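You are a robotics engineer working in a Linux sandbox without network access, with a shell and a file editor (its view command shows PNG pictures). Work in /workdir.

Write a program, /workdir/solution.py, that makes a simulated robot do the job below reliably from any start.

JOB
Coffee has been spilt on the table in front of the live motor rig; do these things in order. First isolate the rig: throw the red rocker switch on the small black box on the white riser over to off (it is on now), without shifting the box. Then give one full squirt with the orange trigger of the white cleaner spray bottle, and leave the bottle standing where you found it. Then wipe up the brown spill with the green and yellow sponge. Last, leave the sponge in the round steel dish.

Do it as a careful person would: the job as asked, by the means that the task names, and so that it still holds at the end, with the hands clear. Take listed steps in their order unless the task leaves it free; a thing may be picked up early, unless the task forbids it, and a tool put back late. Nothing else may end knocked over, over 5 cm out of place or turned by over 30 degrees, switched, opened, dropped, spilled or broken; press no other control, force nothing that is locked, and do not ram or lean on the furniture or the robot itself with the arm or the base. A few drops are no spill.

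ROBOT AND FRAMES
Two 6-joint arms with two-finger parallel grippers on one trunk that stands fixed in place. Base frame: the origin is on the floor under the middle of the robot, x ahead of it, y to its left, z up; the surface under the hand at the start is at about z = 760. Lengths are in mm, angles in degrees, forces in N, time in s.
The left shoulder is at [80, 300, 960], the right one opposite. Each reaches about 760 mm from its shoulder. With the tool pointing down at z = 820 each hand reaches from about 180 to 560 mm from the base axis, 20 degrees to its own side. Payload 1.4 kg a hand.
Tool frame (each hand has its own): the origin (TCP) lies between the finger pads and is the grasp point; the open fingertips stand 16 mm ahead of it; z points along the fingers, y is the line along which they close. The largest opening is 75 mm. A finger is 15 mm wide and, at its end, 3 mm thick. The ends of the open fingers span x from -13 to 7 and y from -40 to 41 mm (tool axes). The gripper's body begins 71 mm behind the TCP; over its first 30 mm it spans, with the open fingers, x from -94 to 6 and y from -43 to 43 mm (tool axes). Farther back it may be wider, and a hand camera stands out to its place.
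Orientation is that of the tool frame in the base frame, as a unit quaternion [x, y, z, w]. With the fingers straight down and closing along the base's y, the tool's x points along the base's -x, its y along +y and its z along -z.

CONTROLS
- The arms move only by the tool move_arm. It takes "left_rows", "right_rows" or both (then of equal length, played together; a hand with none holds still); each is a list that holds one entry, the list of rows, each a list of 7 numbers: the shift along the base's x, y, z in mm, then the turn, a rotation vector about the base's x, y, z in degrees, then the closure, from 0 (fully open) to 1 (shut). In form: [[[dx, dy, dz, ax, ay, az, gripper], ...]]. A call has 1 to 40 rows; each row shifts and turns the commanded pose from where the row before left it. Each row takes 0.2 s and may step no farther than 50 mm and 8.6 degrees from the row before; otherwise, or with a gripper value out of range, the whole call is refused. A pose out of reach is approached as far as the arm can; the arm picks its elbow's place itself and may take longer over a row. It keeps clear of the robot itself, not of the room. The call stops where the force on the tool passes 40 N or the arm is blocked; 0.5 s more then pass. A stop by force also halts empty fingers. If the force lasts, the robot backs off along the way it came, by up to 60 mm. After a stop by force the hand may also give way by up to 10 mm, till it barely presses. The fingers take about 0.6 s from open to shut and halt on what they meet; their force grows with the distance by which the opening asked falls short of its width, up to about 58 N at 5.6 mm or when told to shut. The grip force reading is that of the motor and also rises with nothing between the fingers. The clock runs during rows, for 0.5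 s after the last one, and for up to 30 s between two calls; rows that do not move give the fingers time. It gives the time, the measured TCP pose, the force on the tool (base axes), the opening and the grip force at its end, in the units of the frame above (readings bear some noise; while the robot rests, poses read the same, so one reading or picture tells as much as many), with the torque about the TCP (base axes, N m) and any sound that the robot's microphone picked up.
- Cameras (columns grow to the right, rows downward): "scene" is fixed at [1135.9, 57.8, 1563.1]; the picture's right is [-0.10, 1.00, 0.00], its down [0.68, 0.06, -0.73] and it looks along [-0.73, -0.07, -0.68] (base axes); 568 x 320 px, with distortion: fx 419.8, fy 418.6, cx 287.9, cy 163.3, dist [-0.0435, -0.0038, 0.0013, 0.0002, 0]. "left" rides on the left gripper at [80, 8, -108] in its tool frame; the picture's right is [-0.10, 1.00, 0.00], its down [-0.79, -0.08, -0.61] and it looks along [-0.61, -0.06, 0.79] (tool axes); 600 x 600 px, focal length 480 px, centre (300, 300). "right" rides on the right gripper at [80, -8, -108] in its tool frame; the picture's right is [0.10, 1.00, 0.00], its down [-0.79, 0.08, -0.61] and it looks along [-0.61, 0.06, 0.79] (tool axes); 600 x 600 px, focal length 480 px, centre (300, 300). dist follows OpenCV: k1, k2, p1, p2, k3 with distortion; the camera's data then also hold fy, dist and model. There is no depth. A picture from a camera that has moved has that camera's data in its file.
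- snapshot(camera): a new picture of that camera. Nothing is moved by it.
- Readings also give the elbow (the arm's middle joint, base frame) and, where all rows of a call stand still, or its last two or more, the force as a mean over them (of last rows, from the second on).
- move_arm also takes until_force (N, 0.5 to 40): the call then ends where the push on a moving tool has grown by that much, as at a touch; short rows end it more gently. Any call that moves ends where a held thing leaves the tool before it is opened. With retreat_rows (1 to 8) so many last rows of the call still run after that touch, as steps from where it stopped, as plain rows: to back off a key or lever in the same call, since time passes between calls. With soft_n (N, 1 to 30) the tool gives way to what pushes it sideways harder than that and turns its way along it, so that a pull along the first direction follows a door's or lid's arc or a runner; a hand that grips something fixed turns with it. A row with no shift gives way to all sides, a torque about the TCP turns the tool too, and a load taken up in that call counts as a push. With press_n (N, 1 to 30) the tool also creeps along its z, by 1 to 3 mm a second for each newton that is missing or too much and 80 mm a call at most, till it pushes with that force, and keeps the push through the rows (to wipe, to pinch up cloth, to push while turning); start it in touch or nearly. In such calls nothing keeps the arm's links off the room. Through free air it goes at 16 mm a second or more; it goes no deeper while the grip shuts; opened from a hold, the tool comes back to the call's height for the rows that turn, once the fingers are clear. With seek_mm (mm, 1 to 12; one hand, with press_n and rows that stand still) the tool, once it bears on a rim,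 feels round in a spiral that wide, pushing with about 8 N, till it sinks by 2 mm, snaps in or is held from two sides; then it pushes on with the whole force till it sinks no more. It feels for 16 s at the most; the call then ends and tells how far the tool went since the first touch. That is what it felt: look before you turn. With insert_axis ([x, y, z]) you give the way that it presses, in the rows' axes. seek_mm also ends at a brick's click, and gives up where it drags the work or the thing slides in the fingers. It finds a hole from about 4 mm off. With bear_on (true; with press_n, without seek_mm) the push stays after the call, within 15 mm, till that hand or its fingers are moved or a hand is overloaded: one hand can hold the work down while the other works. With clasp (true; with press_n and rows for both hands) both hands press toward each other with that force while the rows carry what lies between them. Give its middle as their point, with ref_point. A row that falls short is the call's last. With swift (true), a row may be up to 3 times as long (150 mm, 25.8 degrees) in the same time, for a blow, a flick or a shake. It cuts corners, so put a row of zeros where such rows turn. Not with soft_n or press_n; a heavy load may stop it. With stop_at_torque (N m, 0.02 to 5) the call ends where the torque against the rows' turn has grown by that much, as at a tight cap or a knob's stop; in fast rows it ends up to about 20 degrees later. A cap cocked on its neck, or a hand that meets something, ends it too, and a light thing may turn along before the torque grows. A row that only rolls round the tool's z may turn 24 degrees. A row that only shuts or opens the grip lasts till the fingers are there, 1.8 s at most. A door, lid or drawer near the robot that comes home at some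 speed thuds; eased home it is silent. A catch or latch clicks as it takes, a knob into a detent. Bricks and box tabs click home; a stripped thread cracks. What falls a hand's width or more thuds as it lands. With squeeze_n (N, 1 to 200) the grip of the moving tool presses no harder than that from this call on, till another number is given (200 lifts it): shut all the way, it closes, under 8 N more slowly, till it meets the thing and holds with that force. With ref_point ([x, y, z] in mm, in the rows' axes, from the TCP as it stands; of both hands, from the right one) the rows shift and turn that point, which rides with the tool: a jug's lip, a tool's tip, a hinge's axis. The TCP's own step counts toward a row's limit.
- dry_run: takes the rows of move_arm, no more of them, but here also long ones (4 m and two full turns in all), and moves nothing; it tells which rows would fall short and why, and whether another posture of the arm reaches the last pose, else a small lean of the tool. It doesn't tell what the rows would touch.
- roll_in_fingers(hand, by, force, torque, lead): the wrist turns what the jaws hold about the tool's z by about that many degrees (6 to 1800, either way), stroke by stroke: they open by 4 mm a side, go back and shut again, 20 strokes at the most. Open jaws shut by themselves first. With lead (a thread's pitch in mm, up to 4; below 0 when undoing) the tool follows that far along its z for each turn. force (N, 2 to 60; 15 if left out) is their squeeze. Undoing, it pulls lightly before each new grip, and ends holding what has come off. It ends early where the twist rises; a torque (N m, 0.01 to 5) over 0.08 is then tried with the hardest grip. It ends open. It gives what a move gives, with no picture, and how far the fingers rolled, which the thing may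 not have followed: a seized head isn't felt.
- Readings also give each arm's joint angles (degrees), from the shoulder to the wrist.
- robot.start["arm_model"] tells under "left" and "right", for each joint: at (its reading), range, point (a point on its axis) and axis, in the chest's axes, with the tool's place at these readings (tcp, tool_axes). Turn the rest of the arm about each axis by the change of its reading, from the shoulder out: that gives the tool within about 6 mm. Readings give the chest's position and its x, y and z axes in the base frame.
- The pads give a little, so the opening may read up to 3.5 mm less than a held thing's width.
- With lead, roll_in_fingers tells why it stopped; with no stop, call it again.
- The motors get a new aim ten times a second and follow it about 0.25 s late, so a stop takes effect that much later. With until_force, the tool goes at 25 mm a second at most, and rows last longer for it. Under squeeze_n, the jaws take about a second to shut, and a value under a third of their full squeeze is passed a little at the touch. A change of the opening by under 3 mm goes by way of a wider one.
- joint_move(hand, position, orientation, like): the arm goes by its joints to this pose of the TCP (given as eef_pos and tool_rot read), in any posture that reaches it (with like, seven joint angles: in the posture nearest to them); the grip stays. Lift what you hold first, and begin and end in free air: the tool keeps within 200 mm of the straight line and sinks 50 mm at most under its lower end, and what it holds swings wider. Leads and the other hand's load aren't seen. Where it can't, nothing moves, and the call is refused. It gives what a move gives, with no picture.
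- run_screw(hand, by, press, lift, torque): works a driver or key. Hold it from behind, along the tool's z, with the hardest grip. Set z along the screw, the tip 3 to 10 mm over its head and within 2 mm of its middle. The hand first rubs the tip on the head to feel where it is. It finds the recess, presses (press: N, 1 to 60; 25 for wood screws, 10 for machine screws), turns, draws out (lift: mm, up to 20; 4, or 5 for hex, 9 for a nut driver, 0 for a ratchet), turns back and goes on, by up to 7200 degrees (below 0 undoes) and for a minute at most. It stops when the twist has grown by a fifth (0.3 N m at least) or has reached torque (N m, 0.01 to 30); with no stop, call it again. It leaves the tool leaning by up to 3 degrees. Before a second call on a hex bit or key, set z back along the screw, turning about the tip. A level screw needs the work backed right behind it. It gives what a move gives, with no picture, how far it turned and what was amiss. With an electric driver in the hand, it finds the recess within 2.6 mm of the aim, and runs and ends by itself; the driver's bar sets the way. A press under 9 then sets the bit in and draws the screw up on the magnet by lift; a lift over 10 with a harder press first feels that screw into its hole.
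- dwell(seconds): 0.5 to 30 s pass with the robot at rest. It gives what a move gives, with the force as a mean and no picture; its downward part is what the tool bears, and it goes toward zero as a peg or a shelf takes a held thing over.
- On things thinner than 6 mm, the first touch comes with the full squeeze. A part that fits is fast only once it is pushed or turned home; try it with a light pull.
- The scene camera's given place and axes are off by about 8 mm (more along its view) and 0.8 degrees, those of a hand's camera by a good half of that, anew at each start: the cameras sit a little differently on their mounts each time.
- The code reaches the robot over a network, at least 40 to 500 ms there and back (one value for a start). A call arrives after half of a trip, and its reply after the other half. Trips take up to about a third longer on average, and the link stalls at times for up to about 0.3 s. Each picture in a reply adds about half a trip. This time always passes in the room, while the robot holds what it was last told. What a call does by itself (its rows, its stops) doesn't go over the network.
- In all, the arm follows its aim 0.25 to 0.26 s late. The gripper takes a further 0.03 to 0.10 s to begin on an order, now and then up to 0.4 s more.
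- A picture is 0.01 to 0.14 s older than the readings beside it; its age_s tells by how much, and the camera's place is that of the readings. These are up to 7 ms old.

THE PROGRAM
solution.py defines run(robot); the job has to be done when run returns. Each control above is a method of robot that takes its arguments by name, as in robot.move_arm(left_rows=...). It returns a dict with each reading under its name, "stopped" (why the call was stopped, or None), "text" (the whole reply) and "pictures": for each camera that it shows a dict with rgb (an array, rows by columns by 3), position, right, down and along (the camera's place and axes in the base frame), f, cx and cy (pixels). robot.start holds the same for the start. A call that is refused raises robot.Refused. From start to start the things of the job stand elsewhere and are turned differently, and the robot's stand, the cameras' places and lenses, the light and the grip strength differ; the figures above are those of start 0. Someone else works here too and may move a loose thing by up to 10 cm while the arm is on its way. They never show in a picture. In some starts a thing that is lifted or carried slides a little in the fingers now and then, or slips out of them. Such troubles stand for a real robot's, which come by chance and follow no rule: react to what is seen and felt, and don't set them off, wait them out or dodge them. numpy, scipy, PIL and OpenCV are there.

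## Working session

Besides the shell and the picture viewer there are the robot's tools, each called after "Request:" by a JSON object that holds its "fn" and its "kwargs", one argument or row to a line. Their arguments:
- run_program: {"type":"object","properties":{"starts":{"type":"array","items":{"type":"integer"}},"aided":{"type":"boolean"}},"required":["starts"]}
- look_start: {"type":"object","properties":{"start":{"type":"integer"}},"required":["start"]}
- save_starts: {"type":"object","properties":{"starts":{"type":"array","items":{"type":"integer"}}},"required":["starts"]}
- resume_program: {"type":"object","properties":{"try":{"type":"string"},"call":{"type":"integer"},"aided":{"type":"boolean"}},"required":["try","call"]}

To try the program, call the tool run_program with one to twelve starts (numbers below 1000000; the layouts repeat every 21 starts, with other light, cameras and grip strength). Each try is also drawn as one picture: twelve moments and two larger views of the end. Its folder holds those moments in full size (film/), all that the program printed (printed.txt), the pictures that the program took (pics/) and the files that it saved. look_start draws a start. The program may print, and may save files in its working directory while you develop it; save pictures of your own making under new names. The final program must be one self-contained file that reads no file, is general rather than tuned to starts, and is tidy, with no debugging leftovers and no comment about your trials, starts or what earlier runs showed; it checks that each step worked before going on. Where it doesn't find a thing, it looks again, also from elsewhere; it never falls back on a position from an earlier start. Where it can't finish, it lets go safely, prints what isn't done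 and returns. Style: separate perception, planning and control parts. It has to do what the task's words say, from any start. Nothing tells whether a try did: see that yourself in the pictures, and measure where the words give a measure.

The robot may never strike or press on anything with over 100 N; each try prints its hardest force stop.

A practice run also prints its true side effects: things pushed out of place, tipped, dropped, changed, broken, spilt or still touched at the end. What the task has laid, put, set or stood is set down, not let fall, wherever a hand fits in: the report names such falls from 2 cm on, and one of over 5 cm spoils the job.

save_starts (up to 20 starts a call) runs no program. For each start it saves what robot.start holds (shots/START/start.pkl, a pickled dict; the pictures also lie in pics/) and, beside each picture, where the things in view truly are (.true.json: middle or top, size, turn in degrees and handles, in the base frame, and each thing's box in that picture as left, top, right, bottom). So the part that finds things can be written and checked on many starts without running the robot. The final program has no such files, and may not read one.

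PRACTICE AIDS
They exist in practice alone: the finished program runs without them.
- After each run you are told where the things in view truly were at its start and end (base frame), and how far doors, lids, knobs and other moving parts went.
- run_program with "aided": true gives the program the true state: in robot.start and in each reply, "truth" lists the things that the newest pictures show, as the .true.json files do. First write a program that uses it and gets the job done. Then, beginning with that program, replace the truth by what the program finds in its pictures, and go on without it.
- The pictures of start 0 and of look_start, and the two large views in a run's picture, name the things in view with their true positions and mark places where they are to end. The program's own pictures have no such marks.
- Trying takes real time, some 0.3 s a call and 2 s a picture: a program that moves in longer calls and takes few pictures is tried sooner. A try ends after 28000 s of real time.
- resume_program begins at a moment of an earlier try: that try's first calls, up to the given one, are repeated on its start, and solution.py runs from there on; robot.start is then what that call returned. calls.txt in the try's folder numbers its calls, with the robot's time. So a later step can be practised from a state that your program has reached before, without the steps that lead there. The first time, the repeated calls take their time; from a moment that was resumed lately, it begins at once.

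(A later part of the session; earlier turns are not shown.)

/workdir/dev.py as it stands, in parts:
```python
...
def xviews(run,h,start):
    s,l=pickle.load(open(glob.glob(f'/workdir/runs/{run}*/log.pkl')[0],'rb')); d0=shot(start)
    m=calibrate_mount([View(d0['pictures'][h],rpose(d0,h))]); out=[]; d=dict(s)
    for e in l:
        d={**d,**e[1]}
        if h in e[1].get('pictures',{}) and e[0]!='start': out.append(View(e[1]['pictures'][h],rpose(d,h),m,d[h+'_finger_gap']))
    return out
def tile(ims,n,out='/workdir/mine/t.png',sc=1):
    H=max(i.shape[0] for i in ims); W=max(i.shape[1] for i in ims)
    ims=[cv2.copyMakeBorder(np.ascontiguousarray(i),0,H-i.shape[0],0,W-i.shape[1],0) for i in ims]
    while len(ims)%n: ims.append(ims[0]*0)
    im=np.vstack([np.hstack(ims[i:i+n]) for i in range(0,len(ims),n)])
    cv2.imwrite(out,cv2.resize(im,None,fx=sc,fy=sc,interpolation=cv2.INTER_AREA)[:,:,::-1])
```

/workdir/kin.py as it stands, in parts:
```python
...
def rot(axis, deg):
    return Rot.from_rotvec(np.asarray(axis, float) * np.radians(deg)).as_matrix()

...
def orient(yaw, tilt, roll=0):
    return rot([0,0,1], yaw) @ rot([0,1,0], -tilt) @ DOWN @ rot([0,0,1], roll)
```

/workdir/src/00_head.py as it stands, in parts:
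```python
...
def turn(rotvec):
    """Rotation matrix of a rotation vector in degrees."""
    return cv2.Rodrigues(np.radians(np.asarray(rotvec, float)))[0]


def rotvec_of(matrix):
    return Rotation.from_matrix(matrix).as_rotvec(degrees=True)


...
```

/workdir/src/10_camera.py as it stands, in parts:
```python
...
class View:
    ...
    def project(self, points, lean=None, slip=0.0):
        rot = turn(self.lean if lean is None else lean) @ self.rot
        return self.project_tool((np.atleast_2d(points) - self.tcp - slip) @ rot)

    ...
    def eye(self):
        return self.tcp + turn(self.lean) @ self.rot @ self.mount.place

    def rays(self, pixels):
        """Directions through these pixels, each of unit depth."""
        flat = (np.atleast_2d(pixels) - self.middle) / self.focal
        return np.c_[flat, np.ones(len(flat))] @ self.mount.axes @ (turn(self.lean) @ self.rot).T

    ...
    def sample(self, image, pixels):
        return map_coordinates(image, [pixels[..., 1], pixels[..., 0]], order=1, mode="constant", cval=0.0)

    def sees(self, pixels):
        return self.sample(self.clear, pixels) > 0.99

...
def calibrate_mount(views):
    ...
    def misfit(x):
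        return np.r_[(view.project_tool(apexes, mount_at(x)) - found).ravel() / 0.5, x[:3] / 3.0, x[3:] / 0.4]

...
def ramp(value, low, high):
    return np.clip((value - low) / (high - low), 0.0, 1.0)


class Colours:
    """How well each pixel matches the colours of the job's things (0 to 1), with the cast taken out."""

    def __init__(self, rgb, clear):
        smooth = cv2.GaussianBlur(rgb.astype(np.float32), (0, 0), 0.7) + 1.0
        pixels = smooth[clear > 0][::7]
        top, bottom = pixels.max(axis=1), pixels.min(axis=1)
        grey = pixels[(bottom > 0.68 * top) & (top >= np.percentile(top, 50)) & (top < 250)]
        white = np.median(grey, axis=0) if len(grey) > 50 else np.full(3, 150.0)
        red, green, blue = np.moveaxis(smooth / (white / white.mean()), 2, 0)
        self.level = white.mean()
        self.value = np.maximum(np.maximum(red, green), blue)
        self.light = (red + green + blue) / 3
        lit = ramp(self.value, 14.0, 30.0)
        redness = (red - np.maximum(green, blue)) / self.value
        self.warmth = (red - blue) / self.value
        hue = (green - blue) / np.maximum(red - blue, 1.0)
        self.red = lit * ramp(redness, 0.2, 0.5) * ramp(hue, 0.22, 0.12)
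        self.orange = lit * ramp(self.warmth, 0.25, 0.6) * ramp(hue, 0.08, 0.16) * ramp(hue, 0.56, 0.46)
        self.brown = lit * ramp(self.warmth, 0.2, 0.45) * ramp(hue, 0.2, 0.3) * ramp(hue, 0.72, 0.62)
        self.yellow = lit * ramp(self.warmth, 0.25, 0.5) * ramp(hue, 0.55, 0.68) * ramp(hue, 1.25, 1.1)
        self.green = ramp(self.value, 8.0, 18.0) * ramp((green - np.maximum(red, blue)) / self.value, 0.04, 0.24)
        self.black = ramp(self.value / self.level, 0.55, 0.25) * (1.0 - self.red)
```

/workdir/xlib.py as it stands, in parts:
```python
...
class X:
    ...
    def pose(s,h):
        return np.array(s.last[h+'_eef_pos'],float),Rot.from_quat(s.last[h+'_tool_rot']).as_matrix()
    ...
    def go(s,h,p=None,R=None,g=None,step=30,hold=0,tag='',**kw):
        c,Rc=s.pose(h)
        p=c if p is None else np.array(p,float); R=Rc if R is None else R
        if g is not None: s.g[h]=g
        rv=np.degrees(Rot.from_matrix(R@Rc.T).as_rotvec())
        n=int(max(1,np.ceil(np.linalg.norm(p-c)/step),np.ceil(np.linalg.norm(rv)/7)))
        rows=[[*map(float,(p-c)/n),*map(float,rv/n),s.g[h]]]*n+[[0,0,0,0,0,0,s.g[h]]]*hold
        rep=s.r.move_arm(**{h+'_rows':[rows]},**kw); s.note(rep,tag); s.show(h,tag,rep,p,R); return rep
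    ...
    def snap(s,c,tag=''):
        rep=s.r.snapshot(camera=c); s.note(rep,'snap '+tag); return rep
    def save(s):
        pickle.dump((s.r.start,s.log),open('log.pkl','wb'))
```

View /workdir/mine/t.png

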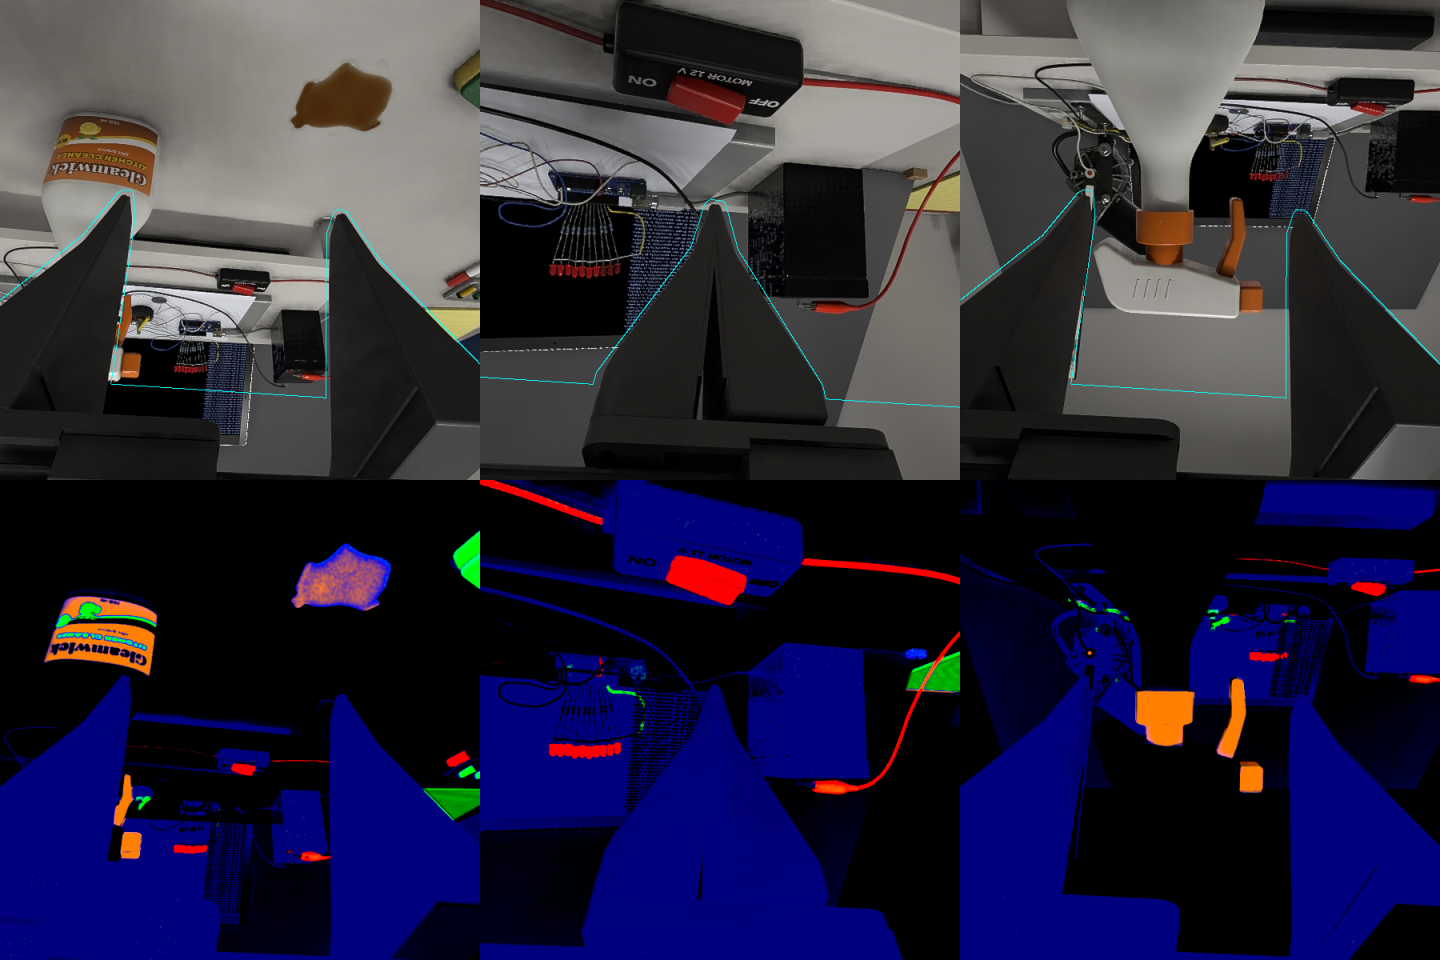

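```bash
cd /workdir; python3 - <<'E'
import re
s=open('src/10_camera.py').read()
s=s.replace("x[:3] / 3.0, x[3:] / 0.4]","x[:3] / 4.0, x[3:] / 0.5]")
i=s.index('class Colours')
s=s[:i]+'''class Colours:
    """The colours of the job's things in one picture, with the camera's cast taken out.

    `match` tells for each colour how well a pixel fits it (0 to 1); `strength` changes evenly
    across the edge of a patch of that colour, and so tells where the edge is.
    """

    def __init__(self, rgb, clear):
        smooth = cv2.GaussianBlur(rgb.astype(np.float32), (0, 0), 0.7) + 1.0
        pixels = smooth[clear > 0][::7]
        top, bottom = pixels.max(axis=1), pixels.min(axis=1)
        grey = pixels[(bottom > 0.68 * top) & (top >= np.percentile(top, 50)) & (top < 250)]
        white = np.median(grey, axis=0) if len(grey) > 50 else np.full(3, 150.0, np.float32)
        red, green, blue = np.moveaxis(smooth / (white / white.mean()), 2, 0)
        value = np.maximum(np.maximum(red, green), blue)
        self.light = (red + green + blue) / 3 / white.mean()
        self.warmth = (red - blue) / value
        lit = ramp(value, 14.0, 30.0)
        hue = (green - blue) / np.maximum(red - blue, 1.0)
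        is_red = lit * ramp((red - np.maximum(green, blue)) / value, 0.2, 0.5) * ramp(hue, 0.22, 0.12)
        self.match = {
            "red": is_red,
            "orange": lit * ramp(self.warmth, 0.25, 0.55) * ramp(hue, 0.08, 0.16) * ramp(hue, 0.54, 0.44),
            "brown": lit * ramp(self.warmth, 0.2, 0.45) * ramp(hue, 0.2, 0.3) * ramp(hue, 0.74, 0.64),
            "yellow": lit * ramp(self.warmth, 0.25, 0.5) * ramp(hue, 0.55, 0.68) * ramp(hue, 1.25, 1.1),
            "green": ramp(value, 8.0, 18.0) * ramp((green - np.maximum(red, blue)) / value, 0.04, 0.24),
            "black": ramp(value / white.mean(), 0.55, 0.25) * (1.0 - is_red),
        }
        self.strength = {"red": red - green, "orange": red - blue, "green": green - red, "black": -green}

'''
open('src/10_camera.py','w').write(s)
E
cat > src/20_fit.py <<'E'

# ======================================================================================
# Perception: fitting a thing's shape to pictures
# ======================================================================================

def rounded_slab(length, width, radius, bottom, top):
    """Corner points of an upright slab with rounded corners, its length along x."""
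    angles = np.radians(np.arange(0, 360, 15) + 7.5)
    ring = radius * np.c_[np.cos(angles), np.sin(angles)]
    ring += np.sign(ring) * [length / 2 - radius, width / 2 - radius]
    return np.vstack([np.c_[ring, np.full(len(ring), z)] for z in {bottom, top}])


def disc(radius, bottom, top):
    return rounded_slab(2 * radius, 2 * radius, radius, bottom, top)


def bar(start, end, thickness, width):
    """Corner points of a bar that runs from one (x, z) to another; its width lies along y."""
    along = np.subtract(end, start) / np.linalg.norm(np.subtract(end, start))
    across = np.array([along[1], -along[0]]) * thickness / 2
    return np.array([[(p + s * across)[0], t * width / 2, (p + s * across)[1]]
                     for p in (np.array(start), np.array(end)) for s in (-1, 1) for t in (-1, 1)])


def placed(points, state):
    """Points of a thing's own frame in the room; a state begins with x, y, z and yaw."""
    return np.asarray(points, float) @ turn(UP * state[3]).T + state[:3]


def outline_edges(view, points, colour, reach, lean, slip):
    """Looks for a convex part's edge near its outline, as that is expected in the view.

    Gives, for each spot of the outline where an edge was found, the two corner points between
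    which it lies, its share of the way, the outward normal and the edge's pixel; and the number
    of spots that were in sight.
    """
    pixels = view.project(points, lean, slip)
    hull = cv2.convexHull(pixels.astype(np.float32), returnPoints=False).ravel()
    first, second = hull, np.roll(hull, -1)
    sides = pixels[second] - pixels[first]
    lengths = np.linalg.norm(sides, axis=1) + 1e-6
    ends = np.cumsum(lengths)
    spots = (np.arange(48) + 0.5) * ends[-1] / 48
    side = np.searchsorted(ends, spots)
    share = 1.0 - (ends[side] - spots) / lengths[side]
    at = pixels[first[side]] + share[:, None] * sides[side]
    normals = sides[side][:, ::-1] * [1.0, -1.0] / lengths[side, None]
    normals *= np.sign(np.sum(normals * (at - pixels[hull].mean(axis=0)), axis=1))[:, None]

    offsets = np.arange(-reach, reach + 0.01, 0.25)

    def profile(image, shift):
        return view.sample(image, at[:, None] + (offsets + shift)[None, :, None] * normals[:, None])

    match, strength = view.colours.match[colour], view.colours.strength[colour]
    is_edge = (profile(match, -2.0) > 0.5) & (profile(match, 2.5) < 0.5) & (profile(view.clear, 2.5) > 0.99)
    drop = (profile(strength, -1.0) - profile(strength, 1.0)) * is_edge * np.exp(-0.5 * (offsets / reach) ** 2)
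    best = np.argmax(drop, axis=1)
    good = (drop.max(axis=1) > 3.0) & (best > 0) & (best < len(offsets) - 1)
    edge = at + offsets[best, None] * normals
    return (first[side][good], second[side][good], share[good], normals[good], edge[good]), int(view.sees(at).sum())


@dataclass
class Fit:
    """A thing's state, the hand's lean in the newest view, and how much of the outline was found there."""
    state: np.ndarray
    lean: np.ndarray
    support: float
    error: np.ndarray = field(default_factory=lambda: np.zeros(3))


def fit_shape(shape, state, spread, views, lean_spread=3.0, reaches=(10.0, 6.0, 4.0, 2.5, 2.0), expected=None):
    """Fits a shape, and the hand's lean, to one hand's views (the newest last).

    `shape(state)` lists (corner points in the room, colour) for the thing's convex parts; `spread`
    tells how far each number of the state may lie from the expected one. The place comes out in
    terms of the newest view's readings, so it is where the hand has to be sent. The older views
    tell the lean, and count the less the farther the hand has come since.
    """
    newest, size = views[-1], len(state)
    prior = np.r_[state if expected is None else expected, newest.lean, np.zeros(6 * len(views) - 6)]
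    scale = [*spread, *[lean_spread] * 3]
    for view in views[:-1]:
        way = np.linalg.norm(view.tcp - newest.tcp) + 4.0 * np.linalg.norm(rotvec_of(view.rot @ newest.rot.T))
        scale += [0.25 + 0.004 * way] * 3 + [0.5 + 0.01 * way] * 3
    scale = np.array(scale, float)
    x = np.r_[state, prior[size:]]
    for k, view in enumerate(views[:-1]):
        x[size + 3 + 6 * k:size + 6 + 6 * k] = view.lean - newest.lean

    def errors_of(x):
        drifts = np.r_[x[size + 3:], np.zeros(6)].reshape(-1, 6)
        return [(x[size:size + 3] + drift[:3], drift[3:]) for drift in drifts]

    def gaps(x, matches):
        parts = shape(x[:size])
        out = []
        for view, (lean, slip), found in zip(views, errors_of(x), matches):
            for (points, _), (first, second, share, normals, edge) in zip(parts, found):
                pixels = view.project(points, lean, slip)
                at = pixels[first] + share[:, None] * (pixels[second] - pixels[first])
                out.append(np.sum((at - edge) * normals, axis=1))
        return out

    for reach in reaches:
        seen = [[outline_edges(view, points, colour, reach, *errors) for points, colour in shape(x[:size])]
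                for view, errors in zip(views, errors_of(x))]
        matches = [[found for found, _ in parts] for parts in seen]
        for _ in range(3):
            gap = np.concatenate(gaps(x, matches))
            slope = np.array([np.concatenate(gaps(x + 0.01 * unit, matches)) - gap for unit in np.eye(len(x))]).T / 0.01
            weight = 1.0 / (1.0 + (gap / (0.35 * reach)) ** 2) / 1.5 ** 2
            normal = slope.T @ (weight[:, None] * slope) + np.diag(scale ** -2.0)
            x = x - np.linalg.solve(normal, slope.T @ (weight * gap) + (x - prior) / scale ** 2)
    last = gaps(x, matches)[-len(seen[-1]):]
    in_sight = max(sum(count for _, count in seen[-1]), 24 * len(seen[-1]))
    for view, (lean, _) in zip(views, errors_of(x)):
        view.lean = lean
    support = sum(int(np.sum(np.abs(gap) < 1.5)) for gap in last) / in_sight
    return Fit(x[:size], x[size:size + 3], support, np.sqrt(np.diag(np.linalg.inv(normal)))[:size])

E
cat >> dev.py <<'E'
def draw(v,parts,im=None,z=1):
    im=cv2.resize(v.rgb,None,fx=z,fy=z,interpolation=cv2.INTER_CUBIC) if im is None else im
    for pts,c in parts:
        u=(v.project(pts)+.5)*z-.5
        cv2.polylines(im,[(cv2.convexHull(u.astype(np.float32))*16).astype(np.int32)],True,(0,255,255),1,cv2.LINE_AA,4)
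    return im
def crop(v,parts,size=400):
    u=v.project(np.vstack([p for p,_ in parts])); c=(u.max(0)+u.min(0))/2; r=np.ptp(u,axis=0).max()*.65; z=size/(2*r)
    M=np.array([[z,0,size/2-z*c[0]],[0,z,size/2-z*c[1]]]); im=cv2.warpAffine(v.rgb,M,(size,size),flags=cv2.INTER_CUBIC)
    im=(255*(im/255.)**.7).astype(np.uint8)
    for pts,_ in parts:
        uu=v.project(pts)@M[:,:2].T+M[:,2]
        cv2.polylines(im,[(cv2.convexHull(uu.astype(np.float32))*16).astype(np.int32)],True,(0,255,255),1,cv2.LINE_AA,4)
    return im
def aim_lean(v,X,u):
    a=v.rays([u])[0]; a/=np.linalg.norm(a); b=X-v.eye; b/=np.linalg.norm(b); v.lean=v.lean+np.degrees(np.cross(a,b))
def blob_near(v,colour,X,minarea=60):
    m=cv2.morphologyEx(((v.colours.match[colour]*v.clear)>.5).astype(np.uint8),cv2.MORPH_OPEN,np.ones((7,7),np.uint8)); n,lab,st,c=cv2.connectedComponentsWithStats(m)
    u=v.project(X)[0]; k=[i for i in range(1,n) if st[i,4]>minarea]; return c[min(k,key=lambda i:np.linalg.norm(c[i]-u))]
E
python3 - <<'E'
from dev import *
V=xviews('004','right',1)
def sw(s):
    L,W,h0,h1,r,bl,bw,bz0,bz1,br=s[5:]
    rock=rounded_slab(L,W,max(r,.1),h0,h1)@turn(Y_AXIS*-s[4]).T
    return [(placed(rock,s),'red'),(placed(rounded_slab(bl,bw,br,bz0,bz1),s),'black')]
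X=np.array([638,-60,878.])
for vs in ([V[i] for i in (1,2,3,4,6,7)],):
    for v in vs:
        for _ in range(3): aim_lean(v,X,blob_near(v,'red',X))
        print(v.tcp,v.lean)
    s0=np.array([638,-60,876,90,12,24,14,-2,5,1.5,70,32,-21,-1,4.])
    f=fit_shape(sw,s0,[8,8,8,5,.1,3,3,3,3,1,.2,.5,1,1,2],vs,reaches=(10,8,6,4,3,2.5,2,2)); print(f)
    ims=[crop(v,sw(f.state)) for v in vs[::2]]; print([v.lean for v in vs])
V5=xviews('005','right',1)
def bo(s):
    rc,hc,ax,az,kx,kz,tx,tz,t1,t2,w,n0,n1,nz0,nz1,nw=s[4:]
    return [(placed(disc(rc,-hc/2,hc/2),s),'orange'),(placed(bar((ax,az),(kx,kz),t1,w),s),'orange'),(placed(bar((kx,kz),(tx,tz),t2,w),s),'orange'),(placed(bar((n0,(nz0+nz1)/2),(n1,(nz0+nz1)/2),nz1-nz0,nw),s),'orange')]
X=np.array([500,-237,985.])
vs=[V[15],V[16],V[17],V5[1],V5[2]]
for v in vs:
    v.lean=np.array([0,0,0.])
    for _ in range(3): aim_lean(v,X,blob_near(v,'orange',X+[0,-5,-10]))
    print(v.tcp,v.lean)
s0=np.array([500,-237,982,90,17,18,32,20,40,-2,38,-22,9,7,12,39,52,23,39,15.])
f=fit_shape(bo,s0,[8,8,8,2]+[4]*16,vs,reaches=(14,12,10,8,6,4,3,2.5,2,2)); print(f); print([v.lean for v in vs])
ims+=[crop(v,bo(f.state)) for v in vs]
tile(ims,4)
E
```

```text
[ 332.6 -147.3 1060.5] [0.4 0.1 1.1]
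[513.3 -80.1 978.9] [0.5 1.  1.6]
[604.7 -51.1 969. ] [0.9 2.2 2. ]
[628.  -57.1 935.2] [0.1 1.5 0.9]
[630.2 -54.8 911.8] [-1.9  2.7 -3.2]
[630.8 -53.5 904.1] [-2.1  2.6 -4.4]
Fit(state=array([638.3, -53.2, 874.7,  89.2,  12. ,  26.8,  14.5,   3.3,   8.4,   1.4,  69.9,  32. , -20.3,  -2.7,   6.3]), lean=array([ 5.3,  1.1, -0.2]), support=0.4583333333333333, error=array([1.5, 0.6, 1.1, 1.5, 0.1, 0.3, 0.6, 1.3, 1.2, 0.6, 0.2, 0.5, 1. , 1. , 1.2]))
[array([ 5.6,  1.2, -0.9]), array([5.6, 1.2, 0. ]), array([ 5.6,  1. , -0. ]), array([ 5.5,  1. , -0.1]), array([ 5.3,  1.1, -0.2]), array([ 5.3,  1.1, -0.2])]
[ 345.2 -221.8  977.7] [-0.2 -0.6  1.9]
[ 406.8 -227.4  973.6] [-0.3 -0.9  1.9]
[ 451.1 -223.   977.8] [-0.4 -1.3  2.4]
[ 430.8 -226.2  972.6] [-0.8 -0.6  1.9]
[ 465.3 -227.4  974.1] [-1.5 -0.5  2.8]
Fit(state=array([ 502.3, -241.1,  976.4,   89.8,   16.4,   17. ,   35.5,   26.6,   43.5,    3.4,   40.9,  -17.3,    7.3,    5.5,   13.9,   33.4,   57.6,   32.9,   47.6,   15.4]), lean=array([2.8, 0.2, 0.6]), support=0.5833333333333334, error=array([1.9, 0.6, 1.1, 1.1, 0.2, 0.4, 0.5, 0.5, 0.5, 0.5, 0.5, 0.4, 0.3, 0.3, 0.8, 0.9, 0.8, 0.6, 0.8, 0.8]))
[array([2.9, 0.3, 0.4]), array([3.1, 0.6, 0.2]), array([3.2, 0.4, 0.4]), array([2.8, 0.2, 0.5]), array([2.8, 0.2, 0.6])]
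```

View /workdir/mine/t.png

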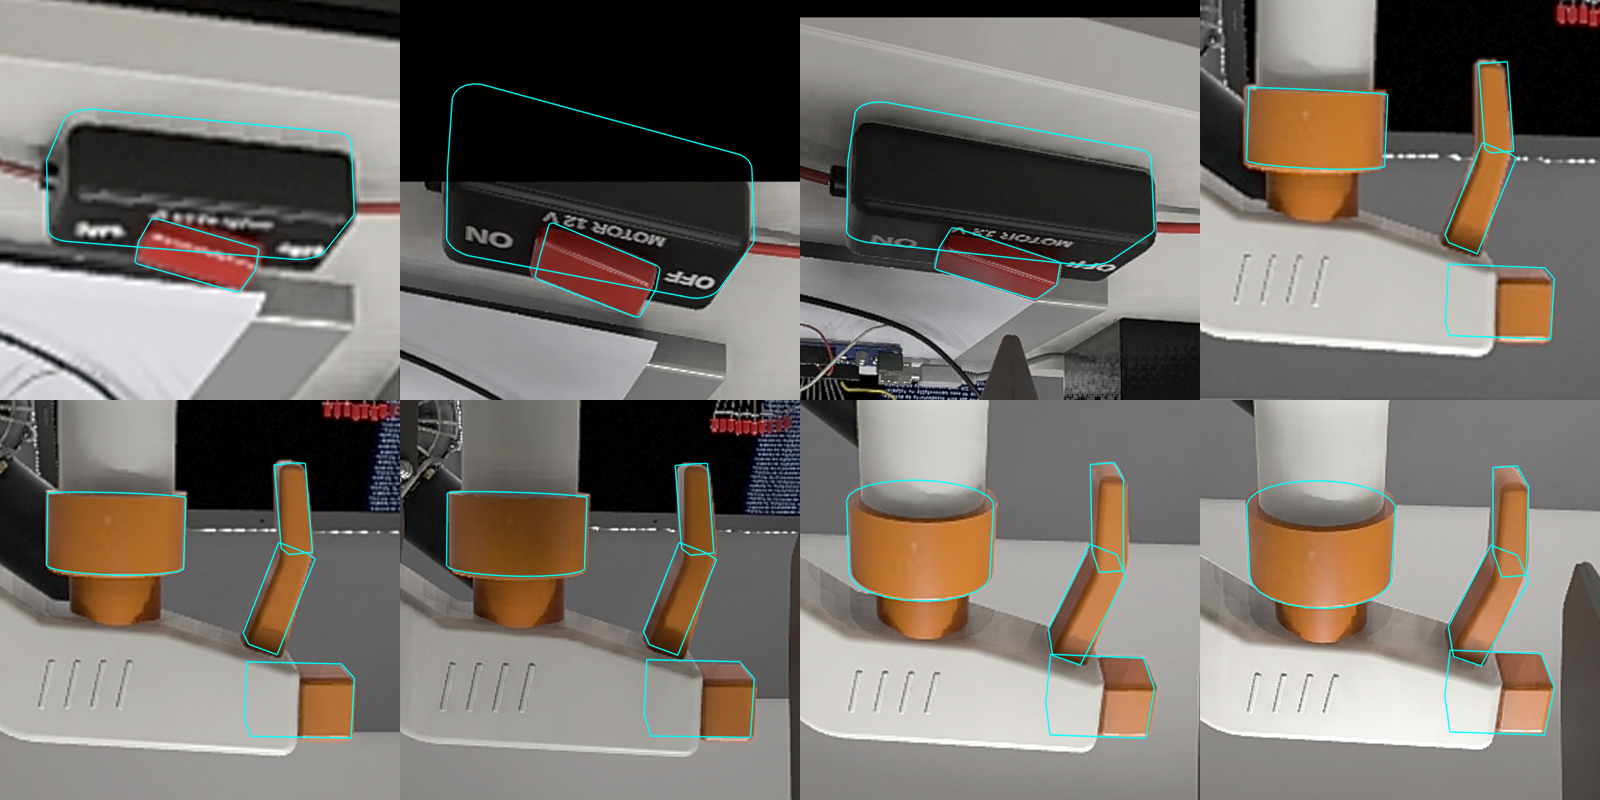

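```bash
cd /workdir; python3 - <<'E'
from dev import *
V=xviews('004','right',1)
def sw(s):
    L,W,h0,h1,r,bl,bw,bz0,bz1,br=s[5:]
    rock=rounded_slab(L,W,max(r,.1),h0,h1)@turn(Y_AXIS*-s[4]).T
    box=np.vstack([rounded_slab(bl,bw,br,bz0+2,bz1-2),rounded_slab(bl-4,bw-4,br-2,bz0,bz1)])
    return [(placed(rock,s),'red'),(placed(box,s),'black')]
X=np.array([638,-53,880.])
vs=[V[i] for i in (1,2,3,4,6,7)]
for v in vs:
    v.lean=np.array([5.4,1,0])
    for _ in range(3): aim_lean(v,X,blob_near(v,'red',X))
s0=np.array([638,-53,878,90,12,26,14,-1,5,1.5,70,32,-21,-1,4.])
f=fit_shape(sw,s0,[8,8,8,5,.1,3,3,1,.2,1,.2,.5,1,1,2],vs,reaches=(10,8,6,4,3,2.5,2,2)); print(f)
ims=[crop(v,sw(f.state)) for v in vs[::2]]; print([v.lean for v in vs])
V5=xviews('005','right',1)
def bo(s):
    rc,hc,ax,az,kx,kz,tx,tz,t1,t2,w,n0,n1,nz0,nz1,nw=s[4:]
    return [(placed(disc(rc,-hc/2,hc/2),s),'orange'),(placed(bar((ax,az),(kx,kz),t1,w),s),'orange'),(placed(bar((kx,kz),(tx,tz),t2,w),s),'orange'),(placed(bar((n0,(nz0+nz1)/2),(n1,(nz0+nz1)/2),nz1-nz0,nw),s),'orange')]
vs=[V[15],V[16],V[17],V5[1],V5[2]]
for v in vs: v.lean=np.array([2.9,.3,.5])
s0=np.array([502.3,-241.1,976.4,89.8,16.4,17.,35.5,26.6,43.5,3.4,40.9,-17.3,7.3,5.5,13.9,45,57.6,32.9,47.6,15.4])
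f=fit_shape(bo,s0,[8,8,8,2]+[4]*16,vs,reaches=(6,4,3,2.5,2,2)); print(f)
ims+=[crop(v,bo(f.state)) for v in vs[2:3]]
# head outline on the bottle's middle plane, from the level view
v=vs[2]
def onplane(u,x):
    r=v.rays([u])[0]; P=v.eye+r*(x-v.eye[0])/r[0]; return (P-f.state[:3])[1:]
im=cv2.resize((255*(v.rgb/255.)**.6).astype(np.uint8),None,fx=1,fy=1)
v=vs[1]; im=cv2.resize(v.rgb[200:420,150:400],None,fx=3.6,fy=3.6,interpolation=cv2.INTER_CUBIC)
for yy in range(-50,61,10):
    for zz in range(-30,61,10):
        u=(v.project(f.state[:3]+[-10,yy,zz])[0]-[150,200])*3.6; cv2.circle(im,tuple(int(a) for a in u),2,(0,255,0) if yy and zz else (255,0,255),-1)
L=xviews('005','left',1)
def sp(s): return [(placed(rounded_slab(s[4],s[5],s[6],0,0),s),'green')]
vs=L[:4]; X=np.array([323,134,792.])
for v in vs:
    for _ in range(3): aim_lean(v,X,blob_near(v,'green',X))
    print(v.lean)
for v in vs: v.lean=vs[0].lean
s0=np.array([323,134,792,-19,90,60,8.])
for k in (1,2,3,4):
    f=fit_shape(sp,s0,[8,8,4,10,1,1,3],vs[:k],reaches=(20,15,10,8,6,4,3,2.5,2,2)); print(f); s0=f.state
    if k<4: vs[k].lean=f.lean
ims+=[crop(v,sp(f.state)) for v in vs]
tile(ims,4,out='mine/t.png',sc=.9); cv2.imwrite('mine/u.png',im[:,:,::-1])
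E
```

```text
Fit(state=array([639.5, -53.7, 878. ,  90.8,  12. ,  26.9,  14.7,  -0.2,   5. ,   1.4,  69.9,  31.9, -20.3,  -1.5,   4.7]), lean=array([4.7, 0.8, 0.9]), support=0.625, error=array([1. , 0.4, 0.3, 1.1, 0.1, 0.2, 0.6, 0.3, 0.2, 0.6, 0.2, 0.4, 0.3, 0.2, 0.7]))
[array([ 4.7,  0.8, -0.2]), array([4.7, 0.8, 1. ]), array([4.8, 0.7, 1.1]), array([4.9, 0.6, 1. ]), array([4.6, 0.8, 0.9]), array([4.7, 0.8, 0.9])]
Fit(state=array([ 503.7, -241.5,  976.8,   89.2,   16.6,   17.1,   35.7,   27.8,   43.9,    2.6,   41.5,  -16.7,    7.4,    5.5,   13.7,   47. ,   57.6,   34.2,   49.2,   15. ]), lean=array([3.8, 0.2, 0.2]), support=0.671875, error=array([1.9, 0.6, 1. , 1.1, 0.2, 0.3, 0.5, 0.5, 0.5, 0.4, 0.5, 0.4, 0.3, 0.2, 0.9, 0.7, 0.8, 0.6, 0.7, 0.7]))
[-1.9 -3.6 -0.1]
[-3.3 -5.6 -0.3]
[-4.8 -8.9 -0.5]
[ -6.5 -12.3  -0.8]
Fit(state=array([319.5, 135.9, 801.7, -19.2,  90.8,  61.3,   7.9]), lean=array([-0.8, -1.3, -0.1]), support=1.0, error=array([3.2, 3.2, 2.3, 2.9, 0.8, 0.6, 0.9]))
Fit(state=array([321. , 137.1, 799. , -18.8,  91. ,  61.5,   8.2]), lean=array([-0.3, -1.5,  0.2]), support=1.0, error=array([1.3, 1.4, 1.6, 2.7, 0.8, 0.6, 0.6]))
Fit(state=array([320.1, 136.6, 795.7, -18.4,  91.7,  62.2,   8.5]), lean=array([-0.4, -0.8,  0.5]), support=1.0, error=array([0.6, 0.4, 1.1, 2.7, 0.7, 0.5, 0.4]))
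Fit(state=array([322.3, 135.8, 795.6, -18. ,  92.6,  62.2,   8.8]), lean=array([-0.4, -1.2,  0.9]), support=0.9555555555555556, error=array([0.6, 0.3, 0.8, 2.7, 0.7, 0.5, 0.3]))
```

View /workdir/mine/t.png

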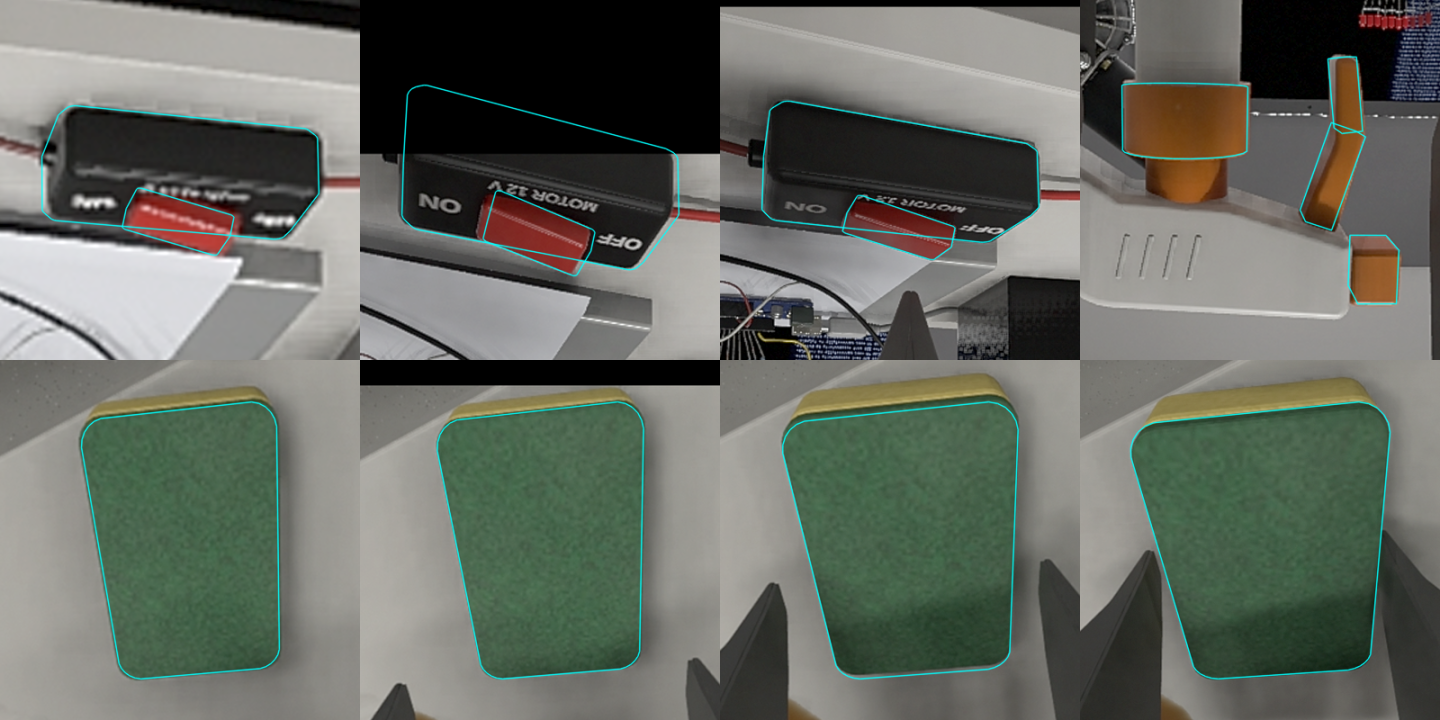

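View /workdir/mine/u.png

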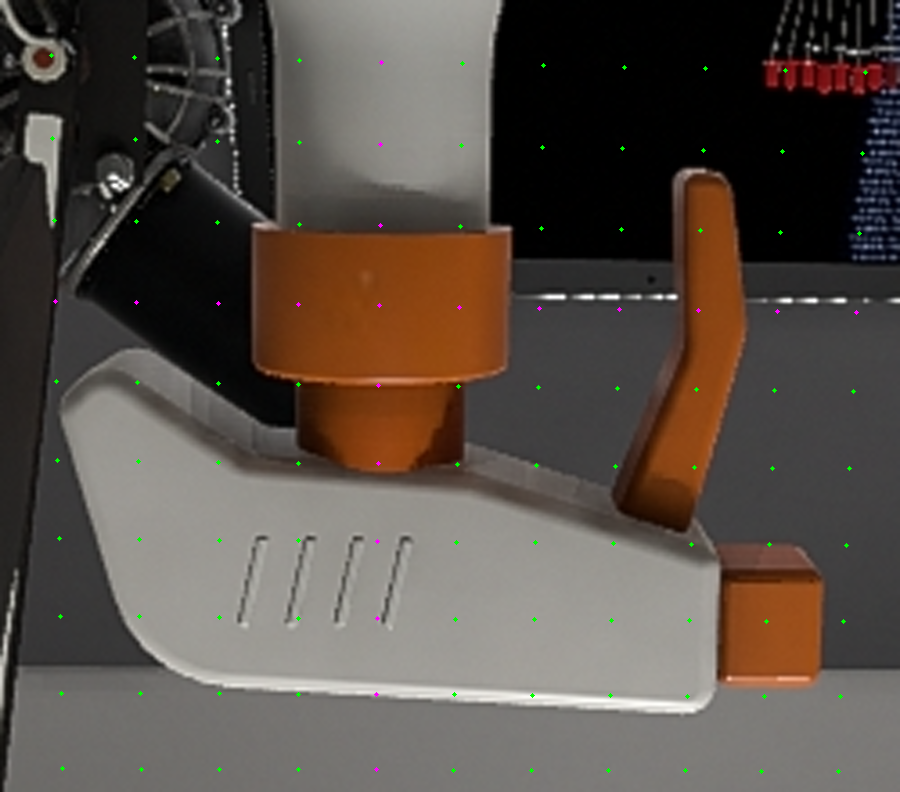

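```bash
cd /workdir; cat > x5.py <<'E'
def run(robot):
    x=X(robot)
    try: body(x)
    finally: x.save()
def body(x):
    x.go('left',[250,300,990],tag='up')
    x.go('right',[250,x.pose('right')[0][1],990],tag='up')
    x.go('right',[260,-200,1030],orient(15,12),tag='in'); x.snap('right')
    x.go('right',[310,-220,1070],orient(8,52),tag='in'); x.snap('right')
    x.go('right',[250,-300,1000],orient(0,10),tag='in')
    x.go('left',[240,260,1010],orient(0,0),tag='in'); x.snap('left')
    x.go('left',[290,260,1060],orient(0,25),tag='in'); x.snap('left')
    x.go('left',[270,130,1040],orient(-20,15),tag='in'); x.snap('left')
    x.go('left',[330,150,1070],orient(-25,48),tag='in'); x.snap('left')
    d=np.array(x.T['steel parts dish']['centre']); yaw=np.degrees(np.arctan2(d[1]-300,d[0]-60)); u=np.array([np.cos(np.radians(yaw)),np.sin(np.radians(yaw)),0])
    x.go('left',d-70*u+[0,0,130],orient(yaw,22),tag='dish'); x.snap('left')
    x.go('left',d-20*u+[0,0,70],orient(yaw,22),tag='dish'); x.snap('left')
E
cat kin.py xlib.py x5.py > solution.py
```

```text
(no output)
```

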